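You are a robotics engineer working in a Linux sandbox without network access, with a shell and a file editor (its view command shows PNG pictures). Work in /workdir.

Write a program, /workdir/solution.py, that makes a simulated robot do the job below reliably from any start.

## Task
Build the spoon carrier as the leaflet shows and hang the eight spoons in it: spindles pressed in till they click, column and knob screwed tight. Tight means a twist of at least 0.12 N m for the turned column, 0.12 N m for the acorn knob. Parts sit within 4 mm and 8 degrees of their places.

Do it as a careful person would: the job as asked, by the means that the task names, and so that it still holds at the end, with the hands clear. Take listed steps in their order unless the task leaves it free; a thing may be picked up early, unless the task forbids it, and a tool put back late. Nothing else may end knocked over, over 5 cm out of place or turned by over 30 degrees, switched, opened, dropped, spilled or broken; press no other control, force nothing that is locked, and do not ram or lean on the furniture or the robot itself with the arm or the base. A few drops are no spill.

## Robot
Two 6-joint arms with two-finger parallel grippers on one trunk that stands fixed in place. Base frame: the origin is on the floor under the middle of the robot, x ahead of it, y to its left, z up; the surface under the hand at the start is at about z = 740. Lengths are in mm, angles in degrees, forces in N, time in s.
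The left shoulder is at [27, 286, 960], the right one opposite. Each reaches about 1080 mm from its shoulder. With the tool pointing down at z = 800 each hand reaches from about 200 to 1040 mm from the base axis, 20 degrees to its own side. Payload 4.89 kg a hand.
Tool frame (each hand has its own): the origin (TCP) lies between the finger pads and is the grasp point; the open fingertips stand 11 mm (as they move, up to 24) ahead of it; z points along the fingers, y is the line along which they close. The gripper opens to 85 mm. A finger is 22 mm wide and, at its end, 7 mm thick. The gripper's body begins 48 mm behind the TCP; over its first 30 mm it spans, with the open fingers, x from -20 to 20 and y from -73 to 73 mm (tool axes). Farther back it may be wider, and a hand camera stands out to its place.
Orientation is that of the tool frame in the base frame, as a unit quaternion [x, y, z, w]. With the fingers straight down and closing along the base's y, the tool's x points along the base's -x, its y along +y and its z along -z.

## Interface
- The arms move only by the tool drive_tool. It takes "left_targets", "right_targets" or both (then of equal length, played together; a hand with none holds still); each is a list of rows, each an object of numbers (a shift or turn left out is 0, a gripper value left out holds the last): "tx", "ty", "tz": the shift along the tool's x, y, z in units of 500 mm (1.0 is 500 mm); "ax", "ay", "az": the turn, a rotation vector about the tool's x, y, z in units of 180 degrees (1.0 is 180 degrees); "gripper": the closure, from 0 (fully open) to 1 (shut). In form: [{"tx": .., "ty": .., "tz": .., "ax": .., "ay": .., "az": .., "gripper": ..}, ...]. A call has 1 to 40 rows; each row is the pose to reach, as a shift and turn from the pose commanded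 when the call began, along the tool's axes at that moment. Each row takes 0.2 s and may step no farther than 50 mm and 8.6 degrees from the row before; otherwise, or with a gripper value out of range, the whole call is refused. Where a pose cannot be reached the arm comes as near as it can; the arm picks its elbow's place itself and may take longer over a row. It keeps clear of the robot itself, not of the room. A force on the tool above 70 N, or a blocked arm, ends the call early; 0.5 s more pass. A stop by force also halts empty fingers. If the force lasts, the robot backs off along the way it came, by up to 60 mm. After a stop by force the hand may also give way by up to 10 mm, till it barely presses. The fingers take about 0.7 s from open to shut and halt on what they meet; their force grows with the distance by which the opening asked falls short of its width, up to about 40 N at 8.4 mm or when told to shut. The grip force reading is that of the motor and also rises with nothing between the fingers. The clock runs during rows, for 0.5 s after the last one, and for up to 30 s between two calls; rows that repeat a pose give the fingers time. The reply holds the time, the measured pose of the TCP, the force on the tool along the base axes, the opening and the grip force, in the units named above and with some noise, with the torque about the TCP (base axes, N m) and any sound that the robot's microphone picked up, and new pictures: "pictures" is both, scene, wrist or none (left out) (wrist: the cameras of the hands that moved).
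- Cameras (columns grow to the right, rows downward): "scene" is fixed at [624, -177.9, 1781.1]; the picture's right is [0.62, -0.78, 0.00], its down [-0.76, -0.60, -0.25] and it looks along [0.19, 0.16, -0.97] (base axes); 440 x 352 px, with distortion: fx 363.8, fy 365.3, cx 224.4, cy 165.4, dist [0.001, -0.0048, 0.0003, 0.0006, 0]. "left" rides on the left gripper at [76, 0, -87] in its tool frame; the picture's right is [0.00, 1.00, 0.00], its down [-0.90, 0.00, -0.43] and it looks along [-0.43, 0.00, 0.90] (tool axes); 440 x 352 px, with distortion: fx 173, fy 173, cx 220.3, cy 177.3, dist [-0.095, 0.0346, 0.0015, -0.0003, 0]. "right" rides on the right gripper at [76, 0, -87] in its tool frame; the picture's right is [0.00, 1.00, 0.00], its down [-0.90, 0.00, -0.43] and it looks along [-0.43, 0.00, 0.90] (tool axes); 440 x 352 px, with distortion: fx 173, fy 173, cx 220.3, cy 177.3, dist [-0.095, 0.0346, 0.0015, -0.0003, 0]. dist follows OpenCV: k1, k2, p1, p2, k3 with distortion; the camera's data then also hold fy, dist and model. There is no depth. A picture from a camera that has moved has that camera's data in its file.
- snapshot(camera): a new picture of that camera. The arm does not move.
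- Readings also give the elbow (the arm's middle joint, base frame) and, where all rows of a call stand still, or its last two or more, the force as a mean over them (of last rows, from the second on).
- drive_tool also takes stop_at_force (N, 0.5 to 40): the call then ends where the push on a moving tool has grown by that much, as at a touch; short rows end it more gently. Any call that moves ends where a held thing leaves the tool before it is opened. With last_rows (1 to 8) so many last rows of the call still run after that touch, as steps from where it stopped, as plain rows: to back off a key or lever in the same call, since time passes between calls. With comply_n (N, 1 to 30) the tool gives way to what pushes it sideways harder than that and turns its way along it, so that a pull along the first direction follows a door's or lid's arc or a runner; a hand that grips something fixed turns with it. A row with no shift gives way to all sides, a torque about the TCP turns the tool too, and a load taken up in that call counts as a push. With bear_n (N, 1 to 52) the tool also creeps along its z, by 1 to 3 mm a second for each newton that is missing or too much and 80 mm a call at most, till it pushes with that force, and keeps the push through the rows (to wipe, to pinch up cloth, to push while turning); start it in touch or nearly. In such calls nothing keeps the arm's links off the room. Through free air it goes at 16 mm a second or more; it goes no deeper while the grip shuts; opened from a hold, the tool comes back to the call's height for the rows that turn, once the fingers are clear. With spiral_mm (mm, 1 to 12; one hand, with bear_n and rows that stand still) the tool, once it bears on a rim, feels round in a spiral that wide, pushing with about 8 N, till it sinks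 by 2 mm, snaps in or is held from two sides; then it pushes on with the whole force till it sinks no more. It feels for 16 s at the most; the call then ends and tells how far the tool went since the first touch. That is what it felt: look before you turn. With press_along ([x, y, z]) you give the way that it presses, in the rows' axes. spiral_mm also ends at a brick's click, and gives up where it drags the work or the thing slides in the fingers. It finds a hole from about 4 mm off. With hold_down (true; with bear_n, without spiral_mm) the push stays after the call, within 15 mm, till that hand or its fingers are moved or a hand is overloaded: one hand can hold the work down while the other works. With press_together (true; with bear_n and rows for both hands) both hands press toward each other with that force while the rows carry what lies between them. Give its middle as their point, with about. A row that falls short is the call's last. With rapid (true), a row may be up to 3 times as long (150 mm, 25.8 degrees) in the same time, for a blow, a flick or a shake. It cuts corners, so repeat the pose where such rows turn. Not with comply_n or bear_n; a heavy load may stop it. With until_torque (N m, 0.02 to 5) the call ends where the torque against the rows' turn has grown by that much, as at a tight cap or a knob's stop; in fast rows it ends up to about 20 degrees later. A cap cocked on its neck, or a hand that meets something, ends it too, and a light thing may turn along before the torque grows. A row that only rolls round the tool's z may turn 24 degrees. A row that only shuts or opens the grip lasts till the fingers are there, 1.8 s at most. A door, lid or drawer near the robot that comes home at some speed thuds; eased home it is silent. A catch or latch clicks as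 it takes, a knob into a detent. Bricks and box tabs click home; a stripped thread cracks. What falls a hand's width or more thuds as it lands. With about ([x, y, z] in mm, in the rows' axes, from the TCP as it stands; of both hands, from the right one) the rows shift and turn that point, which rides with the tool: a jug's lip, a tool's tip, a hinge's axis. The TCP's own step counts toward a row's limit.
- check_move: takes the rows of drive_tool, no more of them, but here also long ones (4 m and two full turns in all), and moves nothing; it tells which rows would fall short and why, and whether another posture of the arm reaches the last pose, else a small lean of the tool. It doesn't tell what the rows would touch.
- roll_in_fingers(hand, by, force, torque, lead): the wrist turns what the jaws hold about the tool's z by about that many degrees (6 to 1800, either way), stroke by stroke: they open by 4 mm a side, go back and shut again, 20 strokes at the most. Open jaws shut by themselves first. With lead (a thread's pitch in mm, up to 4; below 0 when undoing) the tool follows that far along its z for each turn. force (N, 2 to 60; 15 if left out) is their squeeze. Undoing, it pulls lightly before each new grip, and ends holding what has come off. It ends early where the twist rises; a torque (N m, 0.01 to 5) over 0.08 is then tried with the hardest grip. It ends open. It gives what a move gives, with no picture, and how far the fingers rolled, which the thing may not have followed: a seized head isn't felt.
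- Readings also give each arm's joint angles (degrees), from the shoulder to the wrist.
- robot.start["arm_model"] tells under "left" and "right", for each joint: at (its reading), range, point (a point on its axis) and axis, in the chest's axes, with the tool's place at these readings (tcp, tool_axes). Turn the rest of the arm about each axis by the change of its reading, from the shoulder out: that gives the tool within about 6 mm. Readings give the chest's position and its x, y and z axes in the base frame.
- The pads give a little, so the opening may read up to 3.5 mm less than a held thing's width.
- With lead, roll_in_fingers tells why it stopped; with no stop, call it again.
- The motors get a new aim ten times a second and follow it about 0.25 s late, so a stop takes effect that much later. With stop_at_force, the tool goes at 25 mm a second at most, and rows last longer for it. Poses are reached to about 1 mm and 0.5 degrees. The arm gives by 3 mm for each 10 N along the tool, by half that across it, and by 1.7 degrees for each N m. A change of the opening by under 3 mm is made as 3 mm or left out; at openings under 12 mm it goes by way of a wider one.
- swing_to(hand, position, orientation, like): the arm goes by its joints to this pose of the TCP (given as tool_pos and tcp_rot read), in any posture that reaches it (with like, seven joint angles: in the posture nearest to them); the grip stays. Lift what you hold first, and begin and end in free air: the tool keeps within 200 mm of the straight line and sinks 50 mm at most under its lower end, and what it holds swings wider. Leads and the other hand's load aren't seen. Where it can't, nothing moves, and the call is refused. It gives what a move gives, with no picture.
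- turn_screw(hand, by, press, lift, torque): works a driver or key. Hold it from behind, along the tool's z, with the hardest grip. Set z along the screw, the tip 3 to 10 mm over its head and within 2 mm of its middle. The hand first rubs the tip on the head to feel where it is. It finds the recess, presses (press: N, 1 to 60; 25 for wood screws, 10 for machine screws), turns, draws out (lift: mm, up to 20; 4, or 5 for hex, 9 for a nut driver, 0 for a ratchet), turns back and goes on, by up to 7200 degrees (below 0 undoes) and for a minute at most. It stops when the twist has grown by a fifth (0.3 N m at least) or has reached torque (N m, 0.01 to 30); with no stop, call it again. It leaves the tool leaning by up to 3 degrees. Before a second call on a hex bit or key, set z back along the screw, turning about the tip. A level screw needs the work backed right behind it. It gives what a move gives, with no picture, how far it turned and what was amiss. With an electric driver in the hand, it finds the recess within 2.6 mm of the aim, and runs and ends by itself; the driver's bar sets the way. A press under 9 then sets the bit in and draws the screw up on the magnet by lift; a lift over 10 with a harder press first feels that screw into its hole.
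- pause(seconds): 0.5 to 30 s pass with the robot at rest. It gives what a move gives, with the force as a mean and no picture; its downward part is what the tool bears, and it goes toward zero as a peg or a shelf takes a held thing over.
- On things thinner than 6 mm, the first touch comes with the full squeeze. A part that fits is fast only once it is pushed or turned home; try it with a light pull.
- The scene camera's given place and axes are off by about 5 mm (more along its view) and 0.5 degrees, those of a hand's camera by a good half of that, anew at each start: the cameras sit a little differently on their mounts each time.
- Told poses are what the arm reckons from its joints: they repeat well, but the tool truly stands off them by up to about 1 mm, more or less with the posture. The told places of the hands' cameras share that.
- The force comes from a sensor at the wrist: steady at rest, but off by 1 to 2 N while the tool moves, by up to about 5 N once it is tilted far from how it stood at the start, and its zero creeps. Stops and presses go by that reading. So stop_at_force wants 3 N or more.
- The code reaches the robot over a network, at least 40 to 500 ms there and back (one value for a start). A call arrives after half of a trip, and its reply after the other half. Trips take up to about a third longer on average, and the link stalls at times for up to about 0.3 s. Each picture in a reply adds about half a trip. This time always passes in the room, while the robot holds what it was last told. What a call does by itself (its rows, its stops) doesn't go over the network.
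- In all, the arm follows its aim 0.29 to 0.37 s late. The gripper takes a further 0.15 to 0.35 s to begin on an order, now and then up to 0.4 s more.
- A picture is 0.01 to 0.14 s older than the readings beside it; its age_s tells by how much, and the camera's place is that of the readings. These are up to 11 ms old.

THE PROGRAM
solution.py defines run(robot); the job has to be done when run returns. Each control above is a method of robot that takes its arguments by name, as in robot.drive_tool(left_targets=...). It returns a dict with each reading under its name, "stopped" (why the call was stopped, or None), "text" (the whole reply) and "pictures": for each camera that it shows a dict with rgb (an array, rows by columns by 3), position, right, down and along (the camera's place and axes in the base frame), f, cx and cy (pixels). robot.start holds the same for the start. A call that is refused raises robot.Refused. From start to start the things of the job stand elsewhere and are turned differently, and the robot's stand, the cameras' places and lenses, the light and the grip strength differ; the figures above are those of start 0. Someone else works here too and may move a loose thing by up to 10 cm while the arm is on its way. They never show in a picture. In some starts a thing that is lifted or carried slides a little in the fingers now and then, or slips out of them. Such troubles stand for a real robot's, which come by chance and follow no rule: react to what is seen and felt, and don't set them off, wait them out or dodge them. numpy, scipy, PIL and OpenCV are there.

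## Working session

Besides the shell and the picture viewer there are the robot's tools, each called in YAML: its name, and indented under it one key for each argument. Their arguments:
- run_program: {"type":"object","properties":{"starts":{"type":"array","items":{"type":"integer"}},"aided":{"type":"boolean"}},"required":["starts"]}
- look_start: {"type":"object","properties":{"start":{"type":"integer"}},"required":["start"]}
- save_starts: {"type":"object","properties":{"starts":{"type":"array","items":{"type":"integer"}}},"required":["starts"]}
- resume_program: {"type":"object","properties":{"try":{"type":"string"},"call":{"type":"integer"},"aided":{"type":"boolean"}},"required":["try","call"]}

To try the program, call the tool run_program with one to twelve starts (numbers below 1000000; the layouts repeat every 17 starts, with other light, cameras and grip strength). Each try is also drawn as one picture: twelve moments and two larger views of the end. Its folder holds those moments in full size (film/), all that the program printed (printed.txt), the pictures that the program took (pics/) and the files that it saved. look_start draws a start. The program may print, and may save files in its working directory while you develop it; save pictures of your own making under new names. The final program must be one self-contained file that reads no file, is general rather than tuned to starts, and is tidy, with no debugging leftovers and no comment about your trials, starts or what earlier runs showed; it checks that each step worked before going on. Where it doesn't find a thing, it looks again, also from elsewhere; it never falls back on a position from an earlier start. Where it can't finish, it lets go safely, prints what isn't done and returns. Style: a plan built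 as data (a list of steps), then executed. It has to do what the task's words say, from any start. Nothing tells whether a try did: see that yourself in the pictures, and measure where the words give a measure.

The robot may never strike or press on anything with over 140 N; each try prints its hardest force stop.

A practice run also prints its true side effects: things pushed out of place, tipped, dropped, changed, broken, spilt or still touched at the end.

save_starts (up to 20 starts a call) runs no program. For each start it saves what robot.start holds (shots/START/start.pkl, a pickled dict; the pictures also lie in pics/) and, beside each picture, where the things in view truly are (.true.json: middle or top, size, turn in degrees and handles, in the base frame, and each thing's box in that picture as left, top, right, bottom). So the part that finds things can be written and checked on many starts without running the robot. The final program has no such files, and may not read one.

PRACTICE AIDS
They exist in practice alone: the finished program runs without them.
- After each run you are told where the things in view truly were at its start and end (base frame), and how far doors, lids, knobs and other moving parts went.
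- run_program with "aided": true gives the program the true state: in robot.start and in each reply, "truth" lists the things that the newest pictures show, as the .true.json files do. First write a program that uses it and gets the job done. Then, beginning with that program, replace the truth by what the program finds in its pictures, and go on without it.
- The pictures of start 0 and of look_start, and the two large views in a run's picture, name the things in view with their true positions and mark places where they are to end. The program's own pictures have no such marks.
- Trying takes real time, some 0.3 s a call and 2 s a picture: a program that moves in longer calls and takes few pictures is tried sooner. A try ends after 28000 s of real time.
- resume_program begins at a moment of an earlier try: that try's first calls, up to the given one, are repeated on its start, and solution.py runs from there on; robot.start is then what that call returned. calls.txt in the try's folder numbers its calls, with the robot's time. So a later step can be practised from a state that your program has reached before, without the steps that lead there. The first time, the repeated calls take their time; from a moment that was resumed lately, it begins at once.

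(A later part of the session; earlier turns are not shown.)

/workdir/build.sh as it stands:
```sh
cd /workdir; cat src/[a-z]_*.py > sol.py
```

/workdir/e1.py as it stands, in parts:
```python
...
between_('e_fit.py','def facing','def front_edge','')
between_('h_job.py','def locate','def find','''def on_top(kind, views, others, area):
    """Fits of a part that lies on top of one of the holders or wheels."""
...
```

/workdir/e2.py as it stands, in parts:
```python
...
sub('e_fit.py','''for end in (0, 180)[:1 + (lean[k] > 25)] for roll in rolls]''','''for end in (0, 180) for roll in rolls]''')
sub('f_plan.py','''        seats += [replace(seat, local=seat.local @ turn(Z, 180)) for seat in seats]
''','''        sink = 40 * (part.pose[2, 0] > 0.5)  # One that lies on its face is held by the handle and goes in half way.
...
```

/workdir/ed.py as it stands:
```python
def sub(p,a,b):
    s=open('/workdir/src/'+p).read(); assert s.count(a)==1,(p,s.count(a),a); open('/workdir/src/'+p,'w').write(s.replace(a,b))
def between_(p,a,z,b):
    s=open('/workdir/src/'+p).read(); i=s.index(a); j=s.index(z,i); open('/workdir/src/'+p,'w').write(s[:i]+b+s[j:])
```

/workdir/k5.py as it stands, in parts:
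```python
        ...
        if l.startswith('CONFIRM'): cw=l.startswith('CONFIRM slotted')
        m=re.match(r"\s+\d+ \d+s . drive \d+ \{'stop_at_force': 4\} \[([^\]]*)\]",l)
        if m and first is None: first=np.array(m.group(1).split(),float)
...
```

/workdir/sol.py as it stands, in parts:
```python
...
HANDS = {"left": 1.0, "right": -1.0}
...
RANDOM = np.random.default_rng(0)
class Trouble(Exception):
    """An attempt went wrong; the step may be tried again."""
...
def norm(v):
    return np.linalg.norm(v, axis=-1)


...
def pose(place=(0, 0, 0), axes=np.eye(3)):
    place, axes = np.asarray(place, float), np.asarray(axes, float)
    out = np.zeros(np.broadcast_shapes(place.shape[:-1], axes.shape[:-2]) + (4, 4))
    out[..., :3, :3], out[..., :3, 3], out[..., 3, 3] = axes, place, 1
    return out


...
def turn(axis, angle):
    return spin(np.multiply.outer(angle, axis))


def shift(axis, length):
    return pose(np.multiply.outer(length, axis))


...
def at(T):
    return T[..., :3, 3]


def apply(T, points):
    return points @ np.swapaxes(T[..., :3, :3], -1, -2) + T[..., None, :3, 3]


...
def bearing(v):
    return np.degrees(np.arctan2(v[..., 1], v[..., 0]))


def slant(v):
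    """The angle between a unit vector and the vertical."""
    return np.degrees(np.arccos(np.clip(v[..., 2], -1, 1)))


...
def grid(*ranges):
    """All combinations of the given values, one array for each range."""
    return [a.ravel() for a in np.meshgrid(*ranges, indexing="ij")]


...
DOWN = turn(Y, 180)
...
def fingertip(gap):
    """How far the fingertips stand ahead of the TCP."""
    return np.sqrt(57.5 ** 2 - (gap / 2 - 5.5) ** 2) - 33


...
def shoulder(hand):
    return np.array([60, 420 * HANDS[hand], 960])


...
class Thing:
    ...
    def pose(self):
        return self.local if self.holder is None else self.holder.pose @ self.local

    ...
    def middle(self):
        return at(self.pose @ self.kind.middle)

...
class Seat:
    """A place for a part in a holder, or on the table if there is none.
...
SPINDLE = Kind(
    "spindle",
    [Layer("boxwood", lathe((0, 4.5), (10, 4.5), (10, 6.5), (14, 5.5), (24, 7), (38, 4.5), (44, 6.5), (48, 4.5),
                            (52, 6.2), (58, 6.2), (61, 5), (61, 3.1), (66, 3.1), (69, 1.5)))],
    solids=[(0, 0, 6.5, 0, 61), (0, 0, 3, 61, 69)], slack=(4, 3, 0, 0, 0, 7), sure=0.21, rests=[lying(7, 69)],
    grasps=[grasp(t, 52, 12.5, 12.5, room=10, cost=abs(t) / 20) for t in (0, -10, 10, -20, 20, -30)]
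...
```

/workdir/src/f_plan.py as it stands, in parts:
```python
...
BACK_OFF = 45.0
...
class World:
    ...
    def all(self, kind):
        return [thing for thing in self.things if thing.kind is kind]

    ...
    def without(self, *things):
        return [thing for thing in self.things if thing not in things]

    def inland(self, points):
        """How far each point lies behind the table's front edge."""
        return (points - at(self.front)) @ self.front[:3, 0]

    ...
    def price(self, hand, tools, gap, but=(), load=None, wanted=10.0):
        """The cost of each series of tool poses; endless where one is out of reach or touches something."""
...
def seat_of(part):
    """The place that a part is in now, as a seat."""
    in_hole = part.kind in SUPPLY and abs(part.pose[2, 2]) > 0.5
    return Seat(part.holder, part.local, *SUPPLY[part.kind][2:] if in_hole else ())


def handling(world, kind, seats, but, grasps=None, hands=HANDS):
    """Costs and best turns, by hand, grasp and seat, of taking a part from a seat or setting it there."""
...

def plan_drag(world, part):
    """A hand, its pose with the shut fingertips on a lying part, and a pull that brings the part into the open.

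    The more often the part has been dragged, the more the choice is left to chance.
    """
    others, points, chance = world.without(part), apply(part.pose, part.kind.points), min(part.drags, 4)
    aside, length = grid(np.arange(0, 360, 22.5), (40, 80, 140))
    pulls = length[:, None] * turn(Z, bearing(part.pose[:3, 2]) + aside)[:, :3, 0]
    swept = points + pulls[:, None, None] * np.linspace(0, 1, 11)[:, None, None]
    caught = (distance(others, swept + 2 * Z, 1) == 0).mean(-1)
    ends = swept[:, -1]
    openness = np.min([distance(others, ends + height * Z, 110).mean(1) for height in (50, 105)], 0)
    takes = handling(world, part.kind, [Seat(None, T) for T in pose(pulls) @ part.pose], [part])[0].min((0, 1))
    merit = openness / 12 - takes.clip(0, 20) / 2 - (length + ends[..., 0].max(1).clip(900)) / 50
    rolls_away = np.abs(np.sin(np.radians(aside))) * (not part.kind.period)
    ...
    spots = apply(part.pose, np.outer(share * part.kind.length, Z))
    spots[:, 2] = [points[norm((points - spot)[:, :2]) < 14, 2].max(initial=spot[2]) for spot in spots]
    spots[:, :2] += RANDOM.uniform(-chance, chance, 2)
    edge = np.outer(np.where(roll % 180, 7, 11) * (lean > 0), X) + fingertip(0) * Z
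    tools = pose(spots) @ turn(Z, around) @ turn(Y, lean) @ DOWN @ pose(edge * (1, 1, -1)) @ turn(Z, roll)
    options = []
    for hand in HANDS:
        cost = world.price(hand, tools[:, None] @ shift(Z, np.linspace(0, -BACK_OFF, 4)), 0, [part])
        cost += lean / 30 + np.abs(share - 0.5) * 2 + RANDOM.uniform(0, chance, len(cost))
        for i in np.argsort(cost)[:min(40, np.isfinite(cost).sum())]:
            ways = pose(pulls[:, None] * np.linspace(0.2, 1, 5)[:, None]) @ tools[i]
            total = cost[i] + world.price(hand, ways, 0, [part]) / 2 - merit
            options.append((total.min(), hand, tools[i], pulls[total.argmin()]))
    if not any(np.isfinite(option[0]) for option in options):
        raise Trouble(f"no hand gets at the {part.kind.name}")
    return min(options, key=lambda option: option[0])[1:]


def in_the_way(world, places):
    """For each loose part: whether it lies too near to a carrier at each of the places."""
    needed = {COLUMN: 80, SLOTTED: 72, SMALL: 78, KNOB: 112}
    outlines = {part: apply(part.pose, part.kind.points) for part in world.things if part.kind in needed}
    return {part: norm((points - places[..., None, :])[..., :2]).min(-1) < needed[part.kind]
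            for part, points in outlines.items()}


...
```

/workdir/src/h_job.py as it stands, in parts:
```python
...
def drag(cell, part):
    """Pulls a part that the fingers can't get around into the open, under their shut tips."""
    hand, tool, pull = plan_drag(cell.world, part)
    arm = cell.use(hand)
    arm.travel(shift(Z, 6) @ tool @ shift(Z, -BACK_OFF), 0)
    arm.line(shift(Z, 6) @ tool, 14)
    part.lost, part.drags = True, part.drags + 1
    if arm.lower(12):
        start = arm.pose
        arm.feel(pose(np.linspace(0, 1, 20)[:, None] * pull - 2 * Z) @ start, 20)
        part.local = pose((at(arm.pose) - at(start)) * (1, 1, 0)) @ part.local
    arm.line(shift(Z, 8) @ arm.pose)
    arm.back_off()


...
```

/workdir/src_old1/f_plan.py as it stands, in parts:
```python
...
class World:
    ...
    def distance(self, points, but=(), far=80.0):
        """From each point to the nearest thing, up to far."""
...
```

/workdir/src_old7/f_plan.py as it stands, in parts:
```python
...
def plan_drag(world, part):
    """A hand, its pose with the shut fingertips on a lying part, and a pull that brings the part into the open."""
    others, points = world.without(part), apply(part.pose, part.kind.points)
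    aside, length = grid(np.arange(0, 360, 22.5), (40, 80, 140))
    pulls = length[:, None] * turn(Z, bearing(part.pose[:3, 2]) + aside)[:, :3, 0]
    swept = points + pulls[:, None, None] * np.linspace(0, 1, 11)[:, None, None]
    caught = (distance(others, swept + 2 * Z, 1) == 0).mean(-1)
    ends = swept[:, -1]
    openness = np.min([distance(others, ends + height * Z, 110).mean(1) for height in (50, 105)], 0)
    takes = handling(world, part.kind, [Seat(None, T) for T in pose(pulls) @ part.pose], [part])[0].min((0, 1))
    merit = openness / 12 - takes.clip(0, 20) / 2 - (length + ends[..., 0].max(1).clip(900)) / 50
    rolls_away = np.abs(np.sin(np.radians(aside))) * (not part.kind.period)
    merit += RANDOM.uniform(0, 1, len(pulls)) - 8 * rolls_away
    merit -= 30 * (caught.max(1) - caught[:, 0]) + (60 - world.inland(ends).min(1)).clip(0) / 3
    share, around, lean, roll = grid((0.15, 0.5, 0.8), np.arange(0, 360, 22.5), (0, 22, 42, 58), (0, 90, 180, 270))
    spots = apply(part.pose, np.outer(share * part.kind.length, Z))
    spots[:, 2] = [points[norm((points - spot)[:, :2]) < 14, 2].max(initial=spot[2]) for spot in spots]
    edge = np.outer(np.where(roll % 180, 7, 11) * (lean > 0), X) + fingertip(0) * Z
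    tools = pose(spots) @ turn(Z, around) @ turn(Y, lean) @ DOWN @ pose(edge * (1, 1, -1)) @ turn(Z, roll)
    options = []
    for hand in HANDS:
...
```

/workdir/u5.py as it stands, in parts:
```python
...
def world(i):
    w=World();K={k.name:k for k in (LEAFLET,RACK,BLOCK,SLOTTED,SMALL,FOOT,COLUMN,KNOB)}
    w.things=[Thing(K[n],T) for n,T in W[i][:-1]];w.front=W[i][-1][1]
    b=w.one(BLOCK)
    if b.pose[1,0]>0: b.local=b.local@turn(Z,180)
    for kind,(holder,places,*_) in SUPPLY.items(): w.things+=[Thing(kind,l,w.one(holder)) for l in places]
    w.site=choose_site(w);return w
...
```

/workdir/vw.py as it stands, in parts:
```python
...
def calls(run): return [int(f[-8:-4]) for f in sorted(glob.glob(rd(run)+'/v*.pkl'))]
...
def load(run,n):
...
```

```bash
cd /workdir; cat > tmp/e.py <<'EOF'
from ed import *
between_('f_plan.py','def plan_drag','def in_the_way','''def pull_merits(world, part, pulls):
    """How much each shift along the table would do to bring a lying part into the open."""
    others = world.without(part)
    swept = apply(part.pose, part.kind.points) + pulls[:, None, None] * np.linspace(0, 1, 11)[:, None, None]
    caught = (distance(others, swept + 2 * Z, 1) == 0).mean(-1)
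    ends = swept[:, -1]
    openness = np.min([distance(others, ends + height * Z, 110).mean(1) for height in (50, 105)], 0)
    takes = handling(world, part.kind, [Seat(None, T) for T in pose(pulls) @ part.pose], [part])[0].min((0, 1))
    merit = openness / 12 - takes.clip(0, 20) / 2 - (norm(pulls) + ends[..., 0].max(1).clip(900)) / 50
    return merit - 30 * (caught.max(1) - caught[:, 0]) - (60 - world.inland(ends).min(1)).clip(0) / 3


def plan_drag(world, part):
    """A hand, its pose with the shut fingertips on a lying part or behind its end, and a pull along the table.

    A round part rolls from under the fingers, so it is rather pushed lengthwise.
    The more often the part has been dragged, the more the choice is left to chance.
    """
    points, rolls, chance = apply(part.pose, part.kind.points), not part.kind.period, min(part.drags, 4)
    aside, length = grid(np.arange(0, 360, 22.5), (40, 80, 140))
    pulls = length[:, None] * turn(Z, bearing(part.pose[:3, 2]) + aside)[:, :3, 0]
    merit = pull_merits(world, part, pulls) + RANDOM.uniform(0, 1 + chance, len(pulls))
    merit -= 8 * rolls * np.abs(np.sin(np.radians(aside)))
    beyond = 17 / part.kind.length
    share, around, lean, roll = grid((-beyond, 0.15, 0.5, 0.8, 1 + beyond), np.arange(0, 360, 22.5), (0, 22, 42, 58),
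                                     (0, 90, 180, 270))
    behind = np.abs(share - 0.5) > 0.5
    spots = apply(part.pose, np.outer(share * part.kind.length, Z))
    spots[:, 2] = [points[norm((points - spot)[:, :2]) < 14, 2].max(initial=spot[2]) for spot in spots]
    spots[behind, 2] = points[:, 2].min() + 1
    spots[:, :2] += RANDOM.uniform(-chance, chance, 2)
    edge = np.outer(np.where(roll % 180, 7, 11) * (lean > 0), X) + fingertip(0) * Z
    tools = pose(spots) @ turn(Z, around) @ turn(Y, lean) @ DOWN @ pose(edge * (1, 1, -1)) @ turn(Z, roll)
    approaches, options = tools[:, None] @ shift(Z, np.linspace(0, -BACK_OFF, 4)), []
    for hand, pushing in itertools.product(HANDS, (False, True)):
        cost = world.price(hand, approaches, 0, () if pushing else [part]) + lean / 30
        cost += RANDOM.uniform(0, chance, len(cost)) + np.abs(share - 0.5) * 2 + 6 * (rolls != pushing)
        cost[behind != pushing] = np.inf
        for i in np.argsort(cost)[:min(30, np.isfinite(cost).sum())]:
            ways = pose(pulls[:, None] * np.linspace(0.2, 1, 5)[:, None]) @ tools[i]
            total = cost[i] + world.price(hand, ways, 0, [part]) / 2 - merit
            if pushing:
                total[aside != 180 * (share[i] > 1)] = np.inf
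            options.append((total.min(), hand, tools[i], pulls[total.argmin()]))
    if not any(np.isfinite(option[0]) for option in options):
        raise Trouble(f"no hand gets at the {part.kind.name}")
    return min(options, key=lambda option: option[0])[1:]


''')
sub('h_job.py','"""Pulls a part that the fingers can\'t get around into the open, under their shut tips."""','"""Slides a part that the fingers can\'t get around into the open, with their shut tips."""')
EOF
python tmp/e.py; sh build.sh; export OMP_NUM_THREADS=1; cat > tmp/e.py <<'EOF'
from vw import *
import time
for run,n in (('050_start161',693),('057_start5016',137),('057_start5014',120),('057_start5010',270)):
    n=max(c for c in calls(run) if c<=n)
    v,w,arm=load(run,n)
    part=max([t for t in w.all(SPINDLE) if t.holder is None],key=lambda t:t.middle[0])
    for d in (0,1,4):
        part.drags=d; t=time.time()
        h,T,p=plan_drag(w,part)
        tip=at(T@shift(Z,fingertip(0)))
        print(run,part.middle,'axis',part.pose[:3,2],h,'tip',tip-part.middle,'lean',round(float(slant(-T[:3,2]))),'pull',p,f'{time.time()-t:.1f}s')
EOF
python tmp/e.py
```

```text
050_start161 [1098.6  161.1  747. ] axis [0.1 1.  0. ] left tip [ 7.  18.6 10.7] lean 42 pull [-39.7 134.3   0. ] 0.5s
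050_start161 [1098.6  161.1  747. ] axis [0.1 1.  0. ] left tip [ 7.1 18.5 10.7] lean 42 pull [-39.7 134.3   0. ] 0.5s
050_start161 [1098.6  161.1  747. ] axis [0.1 1.  0. ] left tip [ 6.9 17.8 10.7] lean 42 pull [-39.7 134.3   0. ] 0.5s
057_start5016 [1018.9   42.6  747. ] axis [-0.1  1.   0. ] left tip [ 7.6 -3.1 13.8] lean 42 pull [-47.9 -64.1   0. ] 1.2s
057_start5016 [1018.9   42.6  747. ] axis [-0.1  1.   0. ] left tip [ 8.6 -0.  13.8] lean 42 pull [-34.4 -20.4   0. ] 1.3s
057_start5016 [1018.9   42.6  747. ] axis [-0.1  1.   0. ] left tip [ 4.4 -5.1 13.8] lean 42 pull [-34.4 -20.4   0. ] 1.3s
057_start5014 [1045.2   -2.3  747. ] axis [0.1 1.  0. ] left tip [ 6.7 18.6 10.7] lean 42 pull [-139.4   12.8    0. ] 0.7s
057_start5014 [1045.2   -2.3  747. ] axis [0.1 1.  0. ] left tip [ 6.2 18.5 10.7] lean 42 pull [-123.9   65.2    0. ] 0.7s
057_start5014 [1045.2   -2.3  747. ] axis [0.1 1.  0. ] left tip [ 7.5 20.4 10.7] lean 42 pull [-139.4   12.8    0. ] 0.7s
057_start5010 [1052.7  163.6  747. ] axis [-0.1  1.   0. ] left tip [ 8.2  0.  13.8] lean 42 pull [-69.5 -39.7   0. ] 1.1s
057_start5010 [1052.7  163.6  747. ] axis [-0.1  1.   0. ] left tip [ 1.3 53.8  1.4] lean 42 pull [  5.  -39.7   0. ] 1.1s
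057_start5010 [1052.7  163.6  747. ] axis [-0.1  1.   0. ] left tip [ 0.2 56.3 -1.3] lean 42 pull [  5.  -39.7   0. ] 1.1s
```

```bash
cd /workdir; cat > tmp/e.py <<'EOF'
from ed import *
sub('f_plan.py','''    merit = openness / 12 - takes.clip(0, 20) / 2 - (norm(pulls) + ends[..., 0].max(1).clip(900)) / 50
''','''    reach = np.min([norm(part.middle + pulls - shoulder(hand)) for hand in HANDS], 0)
    merit = openness / 12 - takes.clip(0, 20) / 2 - norm(pulls) / 50 - reach.clip(900) / 12
''')
sub('f_plan.py','+ 6 * (rolls != pushing)','+ 20 / (1 + part.drags / 3) * (rolls != pushing)')
sub('f_plan.py','''        cost += RANDOM.uniform(0, chance, len(cost)) + np.abs(share - 0.5) * 2 + 20 / (1 + part.drags / 3) * (rolls != pushing)
''','''        cost += RANDOM.uniform(0, chance, len(cost)) + np.abs(share - 0.5) * 2
        cost += 60 / (3 + part.drags) * (rolls != pushing)
''')
EOF
python tmp/e.py; sh build.sh; export OMP_NUM_THREADS=1; cat > tmp/e.py <<'EOF'
from vw import *
import time
for run,n in (('050_start161',693),('050_start161',545),('057_start5016',137),('057_start5014',120),('057_start5010',270)):
    n=max(c for c in calls(run) if c<=n)
    v,w,arm=load(run,n)
    part=max([t for t in w.all(SPINDLE) if t.holder is None],key=lambda t:t.middle[0])
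    for d in range(6):
        if np.isfinite(handling(w,SPINDLE,[seat_of(part)],[part])[0].min()): print('  pickable at',part.middle); break
        part.drags=d; t=time.time()
        h,T,p=plan_drag(w,part)
        tip=at(T@shift(Z,fingertip(0)))
        print(run,part.middle,'axis',part.pose[:3,2],h,'tip',tip-part.middle,'lean',round(float(slant(-T[:3,2]))),'pull',p,f'{time.time()-t:.1f}s')
        if norm((tip-part.middle)[:2])>42: part.local=pose(p*(1-7/norm(p)))@part.local
EOF
python tmp/e.py
```

```text
050_start161 [1098.6  161.1  747. ] axis [0.1 1.  0. ] left tip [ 7.  18.6 10.7] lean 42 pull [-39.7 134.3   0. ] 0.5s
050_start161 [1098.6  161.1  747. ] axis [0.1 1.  0. ] left tip [ 7.1 18.5 10.7] lean 42 pull [-39.7 134.3   0. ] 0.5s
050_start161 [1098.6  161.1  747. ] axis [0.1 1.  0. ] left tip [ 6.9 18.2 10.7] lean 42 pull [-88.1 108.8   0. ] 0.5s
050_start161 [1098.6  161.1  747. ] axis [0.1 1.  0. ] left tip [ 2.1 -1.4 11.2] lean 42 pull [-39.7 134.3   0. ] 0.5s
050_start161 [1098.6  161.1  747. ] axis [0.1 1.  0. ] left tip [ 9.1 18.2 15.3] lean 58 pull [-39.7 134.3   0. ] 0.5s
050_start161 [1098.6  161.1  747. ] axis [0.1 1.  0. ] left tip [ 1.7 -4.  11.2] lean 42 pull [-39.7 134.3   0. ] 0.5s
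050_start161 [1096.9  159.7  747. ] axis [0.1 1.  0. ] left tip [10.1 49.2 -1.3] lean 42 pull [ -4.1 -39.8   0. ] 0.5s
050_start161 [1093.5  126.9  747. ] axis [0.1 1.  0. ] left tip [ 4.9 -2.4 15.8] lean 58 pull [-88.3 108.6   0. ] 0.4s
050_start161 [1093.5  126.9  747. ] axis [0.1 1.  0. ] left tip [ 7.9 19.2 15.3] lean 58 pull [-88.3 108.6   0. ] 0.4s
050_start161 [1093.5  126.9  747. ] axis [0.1 1.  0. ] left tip [ 6.1 19.8 15.3] lean 58 pull [-88.3 108.6   0. ] 0.5s
050_start161 [1093.5  126.9  747. ] axis [0.1 1.  0. ] left tip [ 6.1 -3.8 15.8] lean 58 pull [-50.5  62.1   0. ] 0.4s
050_start161 [1093.5  126.9  747. ] axis [0.1 1.  0. ] left tip [ 7.3  1.  15.8] lean 58 pull [-50.5  62.1   0. ] 0.4s
057_start5016 [1018.9   42.6  747. ] axis [-0.1  1.   0. ] left tip [-2.1 51.  -1.3] lean 42 pull [  5.7 -39.6   0. ] 1.3s
057_start5016 [1023.6    9.9  747. ] axis [-0.1  1.   0. ] left tip [ 1.5 50.3  1.4] lean 42 pull [  5.7 -39.6   0. ] 1.2s
057_start5016 [1028.3  -22.8  747. ] axis [-0.1  1.   0. ] left tip [ 6.2 17.4 13.4] lean 42 pull [-112.1   83.9    0. ] 0.9s
057_start5016 [1028.3  -22.8  747. ] axis [-0.1  1.   0. ] left tip [ 6.1 19.4 13.4] lean 42 pull [-112.1   83.9    0. ] 0.9s
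057_start5016 [1028.3  -22.8  747. ] axis [-0.1  1.   0. ] left tip [ 4.5 14.9 10.7] lean 42 pull [-135.7   34.6    0. ] 0.9s
057_start5016 [1028.3  -22.8  747. ] axis [-0.1  1.   0. ] left tip [ 3.7 13.8 13.4] lean 42 pull [-112.1   83.9    0. ] 0.9s
057_start5014 [1045.2   -2.3  747. ] axis [0.1 1.  0. ] left tip [ 6.7 18.6 10.7] lean 42 pull [-123.9   65.2    0. ] 0.7s
057_start5014 [1045.2   -2.3  747. ] axis [0.1 1.  0. ] left tip [ 8.7 17.6 13.4] lean 42 pull [-123.9   65.2    0. ] 0.7s
057_start5014 [1045.2   -2.3  747. ] axis [0.1 1.  0. ] left tip [ 7.9 19.2 10.7] lean 42 pull [-123.9   65.2    0. ] 0.7s
057_start5014 [1045.2   -2.3  747. ] axis [0.1 1.  0. ] left tip [ 7.5 18.6 10.7] lean 42 pull [-107.6  -89.5    0. ] 0.7s
057_start5014 [1045.2   -2.3  747. ] axis [0.1 1.  0. ] left tip [ 7.1 18.4 10.7] lean 42 pull [-139.4   12.8    0. ] 0.7s
057_start5014 [1045.2   -2.3  747. ] axis [0.1 1.  0. ] left tip [10.8 20.8 13.4] lean 42 pull [-123.9   65.2    0. ] 0.7s
057_start5010 [1052.7  163.6  747. ] axis [-0.1  1.   0. ] left tip [ 12.3 -56.9   1.4] lean 42 pull [-5.  39.7  0. ] 1.0s
  pickable at [1048.5  196.3  747. ]
```

```bash
cd /workdir; cat > tmp/e.py <<'EOF'
from ed import *
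old=open('/workdir/src_old7/f_plan.py').read()
body=old[old.index('def plan_drag'):old.index('def in_the_way')]
between_('f_plan.py','def pull_merits','def in_the_way',body)
sub('f_plan.py','''    """A hand, its pose with the shut fingertips on a lying part, and a pull that brings the part into the open."""
    others, points = world.without(part), apply(part.pose, part.kind.points)
''','''    """A hand, its pose with the shut fingertips on a lying part, and a pull that brings the part into the open.

    The more often the part has been dragged, the more the choice is left to chance.
    """
    others, points, chance = world.without(part), apply(part.pose, part.kind.points), min(part.drags, 4)
''')
sub('f_plan.py','RANDOM.uniform(0, 1, len(pulls))','RANDOM.uniform(0, 1 + chance, len(pulls))')
sub('f_plan.py','''    edge = np.outer(''','''    spots[:, :2] += RANDOM.uniform(-chance, chance, 2)
    edge = np.outer(''')
sub('f_plan.py','cost += lean / 30 + np.abs(share - 0.5) * 2','cost += lean / 30 + np.abs(share - 0.5) * 2 + RANDOM.uniform(0, chance, len(cost))')
sub('h_job.py','"""Slides a part that the fingers can\'t get around into the open, with their shut tips."""','"""Pulls a part that the fingers can\'t get around into the open, under their shut tips."""')
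EOF
python tmp/e.py; sh build.sh; diff -r src_old7 src | head -150
```

```text
diff -r src_old7/d_parts.py src/d_parts.py
62a63,64
>     pressed: bool = False
>     drags: int = 0
265c267
< FROM_ABOVE = {COLUMN: grasp(0, 135, 14, 14, room=20), KNOB: KNOB.grasps[0], SPINDLE: SPINDLE.grasps[0]}
---
> FROM_ABOVE = {COLUMN: grasp(0, 135, 14, 14, room=20), KNOB: KNOB.grasps[0]}
266a269,270
> # Fingers around a spindle's pin push on its shoulder and can't slide down.
> BY_THE_PIN = [grasp(t, 62.5, 6.2, fingertip(6.2), room=14, cost=abs(t) / 5) for t in (0, -10, 10, -20, 20)]
diff -r src_old7/f_plan.py src/f_plan.py
251,252c251,255
<     """A hand, its pose with the shut fingertips on a lying part, and a pull that brings the part into the open."""
<     others, points = world.without(part), apply(part.pose, part.kind.points)
---
>     """A hand, its pose with the shut fingertips on a lying part, and a pull that brings the part into the open.
> 
>     The more often the part has been dragged, the more the choice is left to chance.
>     """
>     others, points, chance = world.without(part), apply(part.pose, part.kind.points), min(part.drags, 4)
262c265
<     merit += RANDOM.uniform(0, 1, len(pulls)) - 8 * rolls_away
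---
>     merit += RANDOM.uniform(0, 1 + chance, len(pulls)) - 8 * rolls_away
266a270
>     spots[:, :2] += RANDOM.uniform(-chance, chance, 2)
272c276
<         cost += lean / 30 + np.abs(share - 0.5) * 2
---
>         cost += lean / 30 + np.abs(share - 0.5) * 2 + RANDOM.uniform(0, chance, len(cost))
diff -r src_old7/g_arm.py src/g_arm.py
61,65c61,70
<         stopped = self.drive(poses, gap)
<         if not stopped and norm(at(self.pose) - at(poses[-1])) > 3:
<             stopped = self.drive(between(self.name, self.pose, poses[-1], 20, 6))
<         if norm(at(self.pose) - at(poses[-1])) > 6:
<             raise Trouble(f"the {self.name} arm didn't arrive: {stopped}")
---
>         """Follows poses to their end; if it is held up, it goes back a little and doubts what stands near."""
>         way = np.array([self.pose, *poses])
>         if not self.drive(poses, gap) and norm(at(self.pose) - at(way[-1])) > 3:
>             self.drive(between(self.name, self.pose, way[-1], 20, 6))
>         if norm(at(self.pose) - at(way[-1])) > 6:
>             for thing in map(self.world.one, (RACK, BLOCK, FOOT) if self.world.things else ()):
>                 thing.lost |= thing.holder is None and bool(norm(thing.middle - at(self.pose)) < 350)
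>             reached = norm(at(way) - at(self.pose)).argmin()
>             self.drive(between(self.name, self.pose, way[max(reached - 3, 0)], 20, 6))
>             raise Trouble(f"the {self.name} arm was held up on its way")
diff -r src_old7/h_job.py src/h_job.py
186,188c186,188
< def press(arm, deep):
<     """Presses the held spindle till it clicks; it gets the hard pushes only where it stands deep enough."""
<     for force in (20, 32, 44) if deep else (20,):
---
> def press(arm, forces):
>     """Presses the gripped spindle harder and harder till it clicks."""
>     for force in forces:
212c212,220
<             seated = press(arm, seated)
---
>             part.pressed = press(arm, (20, 32, 44) if seated else (20,))
>             if seated and not part.pressed:
>                 part.put(seat.pose, lost=True)
>                 arm.release(hold.opening)
>                 raise Trouble("the fingers slid down the spindle before it clicked")
>             seated = part.pressed
>         if seated and seat.holder is not None:
>             part.put(shift(Z, -seat.sink) @ seat.pose, seat.holder)
>             return arm.release(hold.opening)
214,217c222,224
<             if seated and seat.holder is not None:
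<                 part.put(shift(Z, -seat.sink) @ seat.pose, seat.holder)
<             else:
<                 part.put(part.pose, lost=not seated)
---
>             if not seated:
>                 arm.lower(40)
>             part.put(part.pose, lost=not seated)
229c236
<     part.lost = True
---
>     part.lost, part.drags = True, part.drags + 1
238c245
< def grip_in_carrier(cell, part, hold):
---
> def grip_in_carrier(cell, part, *holds):
240,245c247,255
<     world, turns = cell.world, part.kind.turns
<     tools = (part.pose @ turns @ hold.pose)[:, None] @ shift(Z, np.linspace(0, -BACK_OFF, 4))
<     turned = (part.pose @ turns @ turn(Z, -15) @ hold.pose)[:, None]
<     costs = np.array([world.price(hand, np.concatenate([turned, tools], 1), hold.opening, [part], wanted=20)
<                       + 2 * (hand != cell.arm.name) + np.abs(posture(hand, tools[:, 0]).roll) / 50 for hand in HANDS])
<     if not np.isfinite(costs.min()):
---
>     world, turns, options = cell.world, part.kind.turns, []
>     for hand, hold in itertools.product(HANDS, holds):
>         tools = (part.pose @ turns @ hold.pose)[:, None] @ shift(Z, np.linspace(0, -BACK_OFF, 4))
>         turned = (part.pose @ turns @ turn(Z, -15) @ hold.pose)[:, None]
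>         costs = world.price(hand, np.concatenate([turned, tools], 1), hold.opening, [part], wanted=20)
>         costs += hold.cost + 2 * (hand != cell.arm.name) + np.abs(posture(hand, tools[:, 0]).roll) / 50
>         options.append((costs.min(), hand, hold, turns[costs.argmin()] @ hold.pose))
>     cost, hand, hold, tool = min(options, key=lambda option: option[0])
>     if not np.isfinite(cost):
247,249c257,258
<     h, k = np.unravel_index(costs.argmin(), costs.shape)
<     arm = cell.use(list(HANDS)[h])
<     arm.travel(tools[k, -1], hold.opening)
---
>     arm = cell.use(hand)
>     arm.travel(part.pose @ tool @ shift(Z, -BACK_OFF), hold.opening)
252c261
<     close_on(arm, part, part.pose @ turns[k] @ hold.pose, hold)
---
>     close_on(arm, part, part.pose @ tool, hold)
408,414c417,426
< def press_home(cell, part):
<     """Presses a spindle that has fallen into a hole of the wheel."""
<     hold = FROM_ABOVE[SPINDLE]
<     arm = grip_in_carrier(cell, part, hold)
<     arm.sounds = ""
<     press(arm, True)
<     arm.release(hold.opening)
---
> def press_in(cell, count):
>     """Mounts so many spindles; one that stands in its hole without a click gets more force than any of them takes."""
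>     mount(cell, SPINDLE, count)
>     for part in cell.world.mounted(SPINDLE):
>         if not part.pressed:
>             arm = grip_in_carrier(cell, part, *BY_THE_PIN)
>             arm.sounds = ""
>             press(arm, (20, 35, 50))
>             part.pressed = True
>             arm.release(BY_THE_PIN[0].opening)
441,442d452
<             if thing in cell.world.mounted(SPINDLE):
<                 press_home(cell, thing)
475c485
<     *[Step(f"press in spindle {n}", mount, (SPINDLE, n)) for n in range(1, 9)],
---
>     *[Step(f"press in spindle {n}", press_in, (n,)) for n in range(1, 9)],
```

```bash
cd /workdir; grep -n "TROUBLE" runs/050_start160/log.txt runs/050_start168/log.txt | cut -c1-150; n=$(grep -n "TROUBLE the spoon didn't" runs/050_start160/log.txt | head -1 | cut -d: -f1); sed -n "$((n-85)),$((n+60))p" runs/050_start160/log.txt | grep "^PICK\|^SETTLE\|^CONFIRM\|^TROUBLE\|^FIND\|^STEP\|stop_at_force': 4\|drive 1 .*gap [23]" | sed -e "s/STOP stopped in row/STOP/" -e "s/'stop_at_force'/sf/" -e "s/ (right.*//" -e "s/ (left.*//" | cut -c1-140
```

```text
runs/050_start160/log.txt:616:TROUBLE the spoon didn't go into its place < _run_code <module> run attempt mount carry place
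runs/050_start168/log.txt:425:TROUBLE the knob didn't get tight < _run_module_as_main _run_code <module> run attempt screw_on
  408 1306s r drive 1  [ 755.2 -208.3  880.4] lean58 F [ 1.1 -1.6 -1.1] Tz0.32 gap 30.8
  413 1326s r drive 21 {sf: 4} [615.5  50.7 930.9] lean58 F [ 0.5 -0.1 -1.8] Tz-0.01 gap 30.8
  414 1330s r drive 16 {sf: 4} [614.8  49.8 894.2] lean58 F [ 0.4  0.3 -1.1] Tz-0.02 gap 30.8 STOP 15
SETTLE True [-0.8 -0.4 -0.7]
STEP 20 hang spoon 6 call 416 cpu 63
PICK spoon right grasp 8 [ 793.7 -256.4  829.2] -> [690.2 -79.3 778.5] slotted wheel
CONFIRM spoon rack [0.47] moved [-0.3  0.   0. ] 0.0deg kid err [2.3 1.4 0.2] tilt 0/0 yaw 15,0/-75.0 xz 0.0
  421 1346s r drive 1  [ 769.1 -262.8  880. ] lean58 F [ 1.1 -1.5 -1.4] Tz0.29 gap 30.8
  426 1362s r drive 21 {sf: 4} [ 691.2 -103.8  931.2] lean58 F [-0.6 -0.9  1.1] Tz0.00 gap 30.8
  427 1366s r drive 16 {sf: 4} [ 691.2 -104.4  893.1] lean58 F [-0.4 -1.4  2.7] Tz0.00 gap 30.8 STOP 16
SETTLE True [-0.6 -0.  -1.4]
STEP 21 hang spoon 7 call 429 cpu 64
PICK spoon right grasp 9 [ 822.3 -364.6  829.2] -> [617.5 -15.6 778.5] slotted wheel
CONFIRM spoon rack [0.42] moved [0.2 0.8 0. ] 0.4deg kid err [3.1 2.2 0.2] tilt 0/0 yaw 15,0/-75.0 xz 0.0
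  434 1382s r drive 1  [ 799.5 -369.5  878.7] lean72 F [ 1.2 -1.3 -1.7] Tz0.29 gap 31.3
  439 1398s r drive 21 {sf: 4} [593.6 -17.4 977.6] lean72 F [ 2.2 -0.7 -1.5] Tz0.19 gap 31.3 STOP 8
SETTLE False [ 0.3 -0.2 84.4]
  444 1406s r drive 21 {sf: 4} [593.2 -17.4 977.3] lean72 F [ 1.9 -0.9 -1.4] Tz0.25 gap 31.3 STOP 8
SETTLE False [-0.1 -0.2 84.1]
  449 1415s r drive 21 {sf: 4} [597.1 -17.3 977.4] lean72 F [ 2.  -0.4 -0.6] Tz0.18 gap 31.3 STOP 8
SETTLE False [ 0.3 -0.3 84.2]
  454 1424s r drive 21 {sf: 4} [589.6 -17.6 977.6] lean72 F [ 1.3 -1.  -0.7] Tz0.25 gap 31.3 STOP 8
SETTLE False [-0.2 -0.1 84.4]
  459 1433s r drive 21 {sf: 4} [591.7 -13.5 977.1] lean72 F [ 2.   0.  -1.5] Tz0.11 gap 31.3 STOP 8
SETTLE False [-1.4  0.3 83.9]
  464 1442s r drive 21 {sf: 4} [593.8 -20.4 977.2] lean72 F [ 2.3 -0.3 -0.8] Tz0.18 gap 31.3 STOP 8
SETTLE False [ 0.3  0.3 84. ]
  469 1452s r drive 21 {sf: 4} [600.2 -17.1 977.6] lean72 F [ 1.8 -1.3 -1. ] Tz0.29 gap 31.3 STOP 8
SETTLE False [-0.1 -0.3 84.4]
  474 1460s r drive 21 {sf: 4} [586.4 -17.9 977. ] lean72 F [ 1.6 -1.1 -0.9] Tz0.27 gap 31.3 STOP 8
SETTLE False [ 0.1 -0.2 83.8]
TROUBLE the spoon didn't go into its place < _run_code <module> run attempt mount carry place
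  479 1475s r drive 21 {sf: 4} [ 809.7 -193.2  914.4] lean72 F [ 1.2 -0.5 -2. ] Tz0.22 gap 31.3
  480 1479s r drive 16 {sf: 4} [ 809.5 -193.2  878.7] lean72 F [ 1.3 -1.1 -2. ] Tz0.29 gap 30.8 STOP 15
SETTLE True [0.1 0.2 0. ]
PICK spoon right grasp 3 [ 808.3 -309.8  829.2] -> [617.5 -15.6 778.5] slotted wheel
CONFIRM spoon rack [0.58] moved [-1.4 -0.4  0. ] 0.2deg kid err [1.1 0.7 0.2] tilt 0/0 yaw 15,0/-75.0 xz 0.0
  487 1495s r drive 1  [ 804.3 -310.2  884.2] lean22 F [-0.1 -0.7 -0.4] Tz0.08 gap 30.8
CONFIRM slotted wheel [0.67] moved [1.  0.6 0. ] 0.9deg err [-1.4 -0.5  0.5] tilt 0/0 dyaw -0.1
  493 1512s r drive 21 {sf: 4} [616.  -14.8 935.4] lean22 F [-0.1 -1.1 -0.5] Tz0.11 gap 30.8
  494 1516s r drive 16 {sf: 4} [616.4 -13.8 897.2] lean22 F [-0.4 -0.8  0.6] Tz0.10 gap 30.8 STOP 15
SETTLE True [ 0.6  0.3 -1.5]
STEP 22 hang spoon 8 call 496 cpu 68
PICK spoon right grasp 3 [ 831.1 -187.3  829.2] -> [640.8 -61.2 778.5] slotted wheel
CONFIRM spoon rack [0.52] moved [ 0.4  0.5 -0. ] 0.2deg kid err [1.  1.2 0.2] tilt 0/0 yaw 16,0/-75.0 xz 0.0
  501 1532s r drive 1  [ 828.2 -187.2  883.9] lean22 F [ 0.2 -0.2 -0.6] Tz0.08 gap 31.3
CONFIRM slotted wheel [0.67] moved [-0.6 -0.1  0. ] 1.2deg err [-2.  -0.6  0.5] tilt 0/0 dyaw 0.1
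  507 1547s r drive 21 {sf: 4} [639.9 -64.2 934.9] lean22 F [ 0.1 -1.2  0.4] Tz0.11 gap 30.8
  508 1551s r drive 16 {sf: 4} [639.8 -63.9 896.4] lean22 F [ 0.4 -0.3  1.1] Tz0.09 gap 30.8 STOP 16
SETTLE True [ 0.4  0.5 -2. ]
STEP 23 take the hands away call 510 cpu 69
```

```bash
cd /workdir; sh build.sh; export OMP_NUM_THREADS=1; python sigcheck.py | grep -v " top$"; awk 'length>120' sol.py; wc sol.py; python fake.py 5 | tail -5
```

```text
 1814 10981 84710 sol.py
5 OK [692.  16.] 2068s 66pics cpu37 sma>:l0/0/0 foo>:l5/0/0 kno>:l8/0/0 col:l5/3/0 slo:l0/0/0 spi:l0/0/0 spi:l0/0/0 spi:l0/0/0 spi:l0/0/0 spi:l0/0/0 spi:l0/0/0 spi:l0/0/0 spi:l3/1/2 sma:l0/0/0 kno:l0/0/0 spo:r0/3/1 spo:r0/3/4 spo:r6/2/3 spo:r2/0/3 spo:r8/2/2 spo:r3/0/2 spo:r9/1/1 spo:r3/1/2
```

```bash
cd /workdir; wc -l src/*.py; cat src/a_base.py src/b_robot.py
```

```text
  109 src/a_base.py
   93 src/b_robot.py
  173 src/c_view.py
  287 src/d_parts.py
  174 src/e_fit.py
  324 src/f_plan.py
  141 src/g_arm.py
  513 src/h_job.py
 1814 total
"""Builds the spoon carrier from its leaflet and hangs the eight spoons in it.

Lengths are in mm, angles in degrees, forces in N. A pose is a 4 x 4 matrix, and
the geometry functions take stacks of poses as well. Each part has its origin at
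the middle of its lower end and its z along its axis.
"""
import copy
import itertools
from dataclasses import dataclass, field, replace

import cv2
import numpy as np
from scipy.ndimage import map_coordinates
from scipy.optimize import least_squares, linear_sum_assignment
from scipy.spatial import cKDTree
from scipy.spatial.transform import Rotation

TABLE = 740.0
HANDS = {"left": 1.0, "right": -1.0}
X, Y, Z = np.eye(3)
RANDOM = np.random.default_rng(0)


class Trouble(Exception):
    """An attempt went wrong; the step may be tried again."""


# A picture that shows too little can also end an attempt in a numerical error.
MISHAPS = (Trouble, ValueError, IndexError, cv2.error)


# ---------------------------------------------------------------- poses

def norm(v):
    return np.linalg.norm(v, axis=-1)


def unit(v):
    return v / np.maximum(norm(v), 1e-9)[..., None]


def dot(a, b):
    return (a * b).sum(-1)


def pose(place=(0, 0, 0), axes=np.eye(3)):
    place, axes = np.asarray(place, float), np.asarray(axes, float)
    out = np.zeros(np.broadcast_shapes(place.shape[:-1], axes.shape[:-2]) + (4, 4))
    out[..., :3, :3], out[..., :3, 3], out[..., 3, 3] = axes, place, 1
    return out


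def spin(vector):
    """The pose turned by a rotation vector."""
    vector = np.asarray(vector, float)
    axes = Rotation.from_rotvec(np.radians(vector).reshape(-1, 3)).as_matrix()
    return pose(axes=axes.reshape(vector.shape[:-1] + (3, 3)))


def turn(axis, angle):
    return spin(np.multiply.outer(angle, axis))


def shift(axis, length):
    return pose(np.multiply.outer(length, axis))


def inverse(T):
    axes = np.swapaxes(T[..., :3, :3], -1, -2)
    return pose(-(axes @ T[..., :3, 3:])[..., 0], axes)


def at(T):
    return T[..., :3, 3]


def apply(T, points):
    return points @ np.swapaxes(T[..., :3, :3], -1, -2) + T[..., None, :3, 3]


def rotation_vector(T):
    vector = Rotation.from_matrix(T[..., :3, :3].reshape(-1, 3, 3)).as_rotvec(degrees=True)
    return vector.reshape(T.shape[:-2] + (3,))


def bearing(v):
    return np.degrees(np.arctan2(v[..., 1], v[..., 0]))


def slant(v):
    """The angle between a unit vector and the vertical."""
    return np.degrees(np.arccos(np.clip(v[..., 2], -1, 1)))


def wrap(angle, period=360):
    return (angle + period / 2) % period - period / 2


def grid(*ranges):
    """All combinations of the given values, one array for each range."""
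    return [a.ravel() for a in np.meshgrid(*ranges, indexing="ij")]


def ring(radius, height, count=24, start=0.0):
    a = np.radians(start + np.arange(count) * 360 / count)
    return np.stack([radius * np.cos(a), radius * np.sin(a), np.full(count, float(height))], -1)


DOWN = turn(Y, 180)


# ---------------------------------------------------------------- the robot's build

CAMERA = np.array([76.0, 0.0, -87.0])
LINK_RADIUS = 72.0
JOINT_LOW = np.array([-165, -90, 8, -60, 12, -172.0])
JOINT_HIGH = np.array([165, 108, 158, 268, 165, 172.0])


def fingertip(gap):
    """How far the fingertips stand ahead of the TCP."""
    return np.sqrt(57.5 ** 2 - (gap / 2 - 5.5) ** 2) - 33


def corners(xs, ys, zs):
    return np.stack(grid(xs, ys, zs), -1).astype(float)


def finger_pieces(gap):
    """Convex pieces that cover the gripper as its own camera sees it."""
    tip, half = fingertip(gap), gap / 2
    pad = corners([-11, 11], [half, half + 8], [tip, tip - 38])
    heel = corners([-14, 14], [half + 1, half + 22], [tip - 41, tip - 50])
    links = np.r_[heel, corners([-14, 14], [4, 70], [-62])]
    finger = [pad, np.r_[pad[1::2], heel, corners([-8, 8], [half + 12], [tip - 15])], links]
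    return finger + [piece * [1, -1, 1] for piece in finger] + [corners([-20, 20], [-45, 45], [-52, -62])]


def hand_spheres(gap):
    """Spheres (x, y, z, radius) that cover the gripper and its camera."""
    tip, half = fingertip(gap), gap / 2
    finger = [(x, half + 4, tip - back, 4) for x in (-7, 0, 7) for back in (4, 11, 18)]
    finger += [(x, half + 7, tip - back, 7) for x in (-4, 4) for back in (25, 34)]
    finger += [(0, y, z, 14) for y, z in np.linspace((half + 12, tip - 47), (44 + 0.35 * half, -56), 3)]
    finger += [(0, 26, -68, 22), (0, 42 + 0.25 * half, -68, 22)]
    side = finger + [(-42, 8, -93, 17), (-42, 8, -111, 17)]
    body = [(0, 0, -68, 22), (0, 0, -112, 40), (0, 0, -150, 44), (0, 0, -195, 48), (52, 0, -114, 16), (84, 0, -99, 29)]
    return np.r_[side, np.multiply(side, (1, -1, 1, 1)), body]


def shoulder(hand):
    return np.array([60, 420 * HANDS[hand], 960])


@dataclass
class Posture:
    """How an arm stands for a stack of tool poses."""
    possible: np.ndarray
    strain: np.ndarray
    roll: np.ndarray
    links: np.ndarray


def posture(hand, tools):
    side, way = HANDS[hand], tools[..., :3, 2]
    wrist = at(tools) - 242 * way - shoulder(hand)
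    swing = np.radians(bearing(wrist)) + side * np.arcsin(np.minimum(134 / norm(wrist[..., :2]), 1))
    out = np.stack([np.cos(swing), np.sin(swing), 0 * swing], -1)
    across = np.cross(Z, out)
    link = unit(np.cross(way, across))
    knuckle = wrist - 100 * link
    ahead, up = dot(knuckle, out), knuckle[..., 2]
    stretch = np.hypot(ahead, up)
    bend = np.arccos(np.clip((stretch ** 2 - 425 ** 2 - 392 ** 2) / (2 * 425 * 392), -1, 1))
    lift = np.arctan2(ahead, up) - np.arctan2(392 * np.sin(bend), 425 + 392 * np.cos(bend))
    pitch = lift + bend - np.arctan2(dot(link, out), link[..., 2])
    roll = -side * np.arctan2(dot(np.cross(tools[..., :3, 0], link), way), -dot(link, tools[..., :3, 0]))
    angles = np.degrees(np.stack([-side * swing, lift, bend, pitch + np.pi / 2,
                                  np.pi / 2 + side * np.arcsin(dot(way, across).clip(-1, 1)), roll], -1))
    angles[..., 3] = wrap(angles[..., 3] - 104) + 104
    spare = np.minimum(angles - JOINT_LOW, JOINT_HIGH - angles)
    elbow = 425 * (np.sin(lift)[..., None] * out + np.cos(lift)[..., None] * Z)
    forearm = ahead[..., None] * out + up[..., None] * Z
    links = [wrist, knuckle, (wrist + knuckle) / 2, (knuckle + forearm) / 2]
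    links += [forearm + t * (elbow - forearm) for t in (0, 0.15, 0.3, 0.45, 0.6)]
    strain = ((1 - spare / (25, 10, 22, 25, 30, 12)).clip(0) ** 2).sum(-1) * 2
    return Posture((spare > 0).all(-1), strain, angles[..., 5], np.stack(links, -2) + shoulder(hand))


def between(hand, start, end, stride=None, swing=None, shares=None):
    """Poses on the straight way from start to end, rolling the way that the wrist allows."""
    axis = np.cross(start[:3, 2], end[:3, 2])
    tilt = unit(axis) * np.degrees(np.arctan2(norm(axis), start[:3, 2] @ end[:3, 2]))
    twist = bearing((inverse(spin(tilt) @ start) @ end)[:3, 0])
    rolls = posture(hand, np.array([start, end])).roll
    twist += 360 * round((HANDS[hand] * (rolls[0] - rolls[1]) - twist) / 360)
    if shares is None:
        count = max(1, norm(at(end) - at(start)) / stride, np.hypot(norm(tilt), twist) / swing)
        shares = np.linspace(0, 1, int(np.ceil(count)) + 1)[1:]
    poses = turn(tilt, shares) @ start @ turn(Z, shares * twist)
    poses[:, :3, 3] = at(start) + np.outer(shares, at(end) - at(start))
    return poses
```

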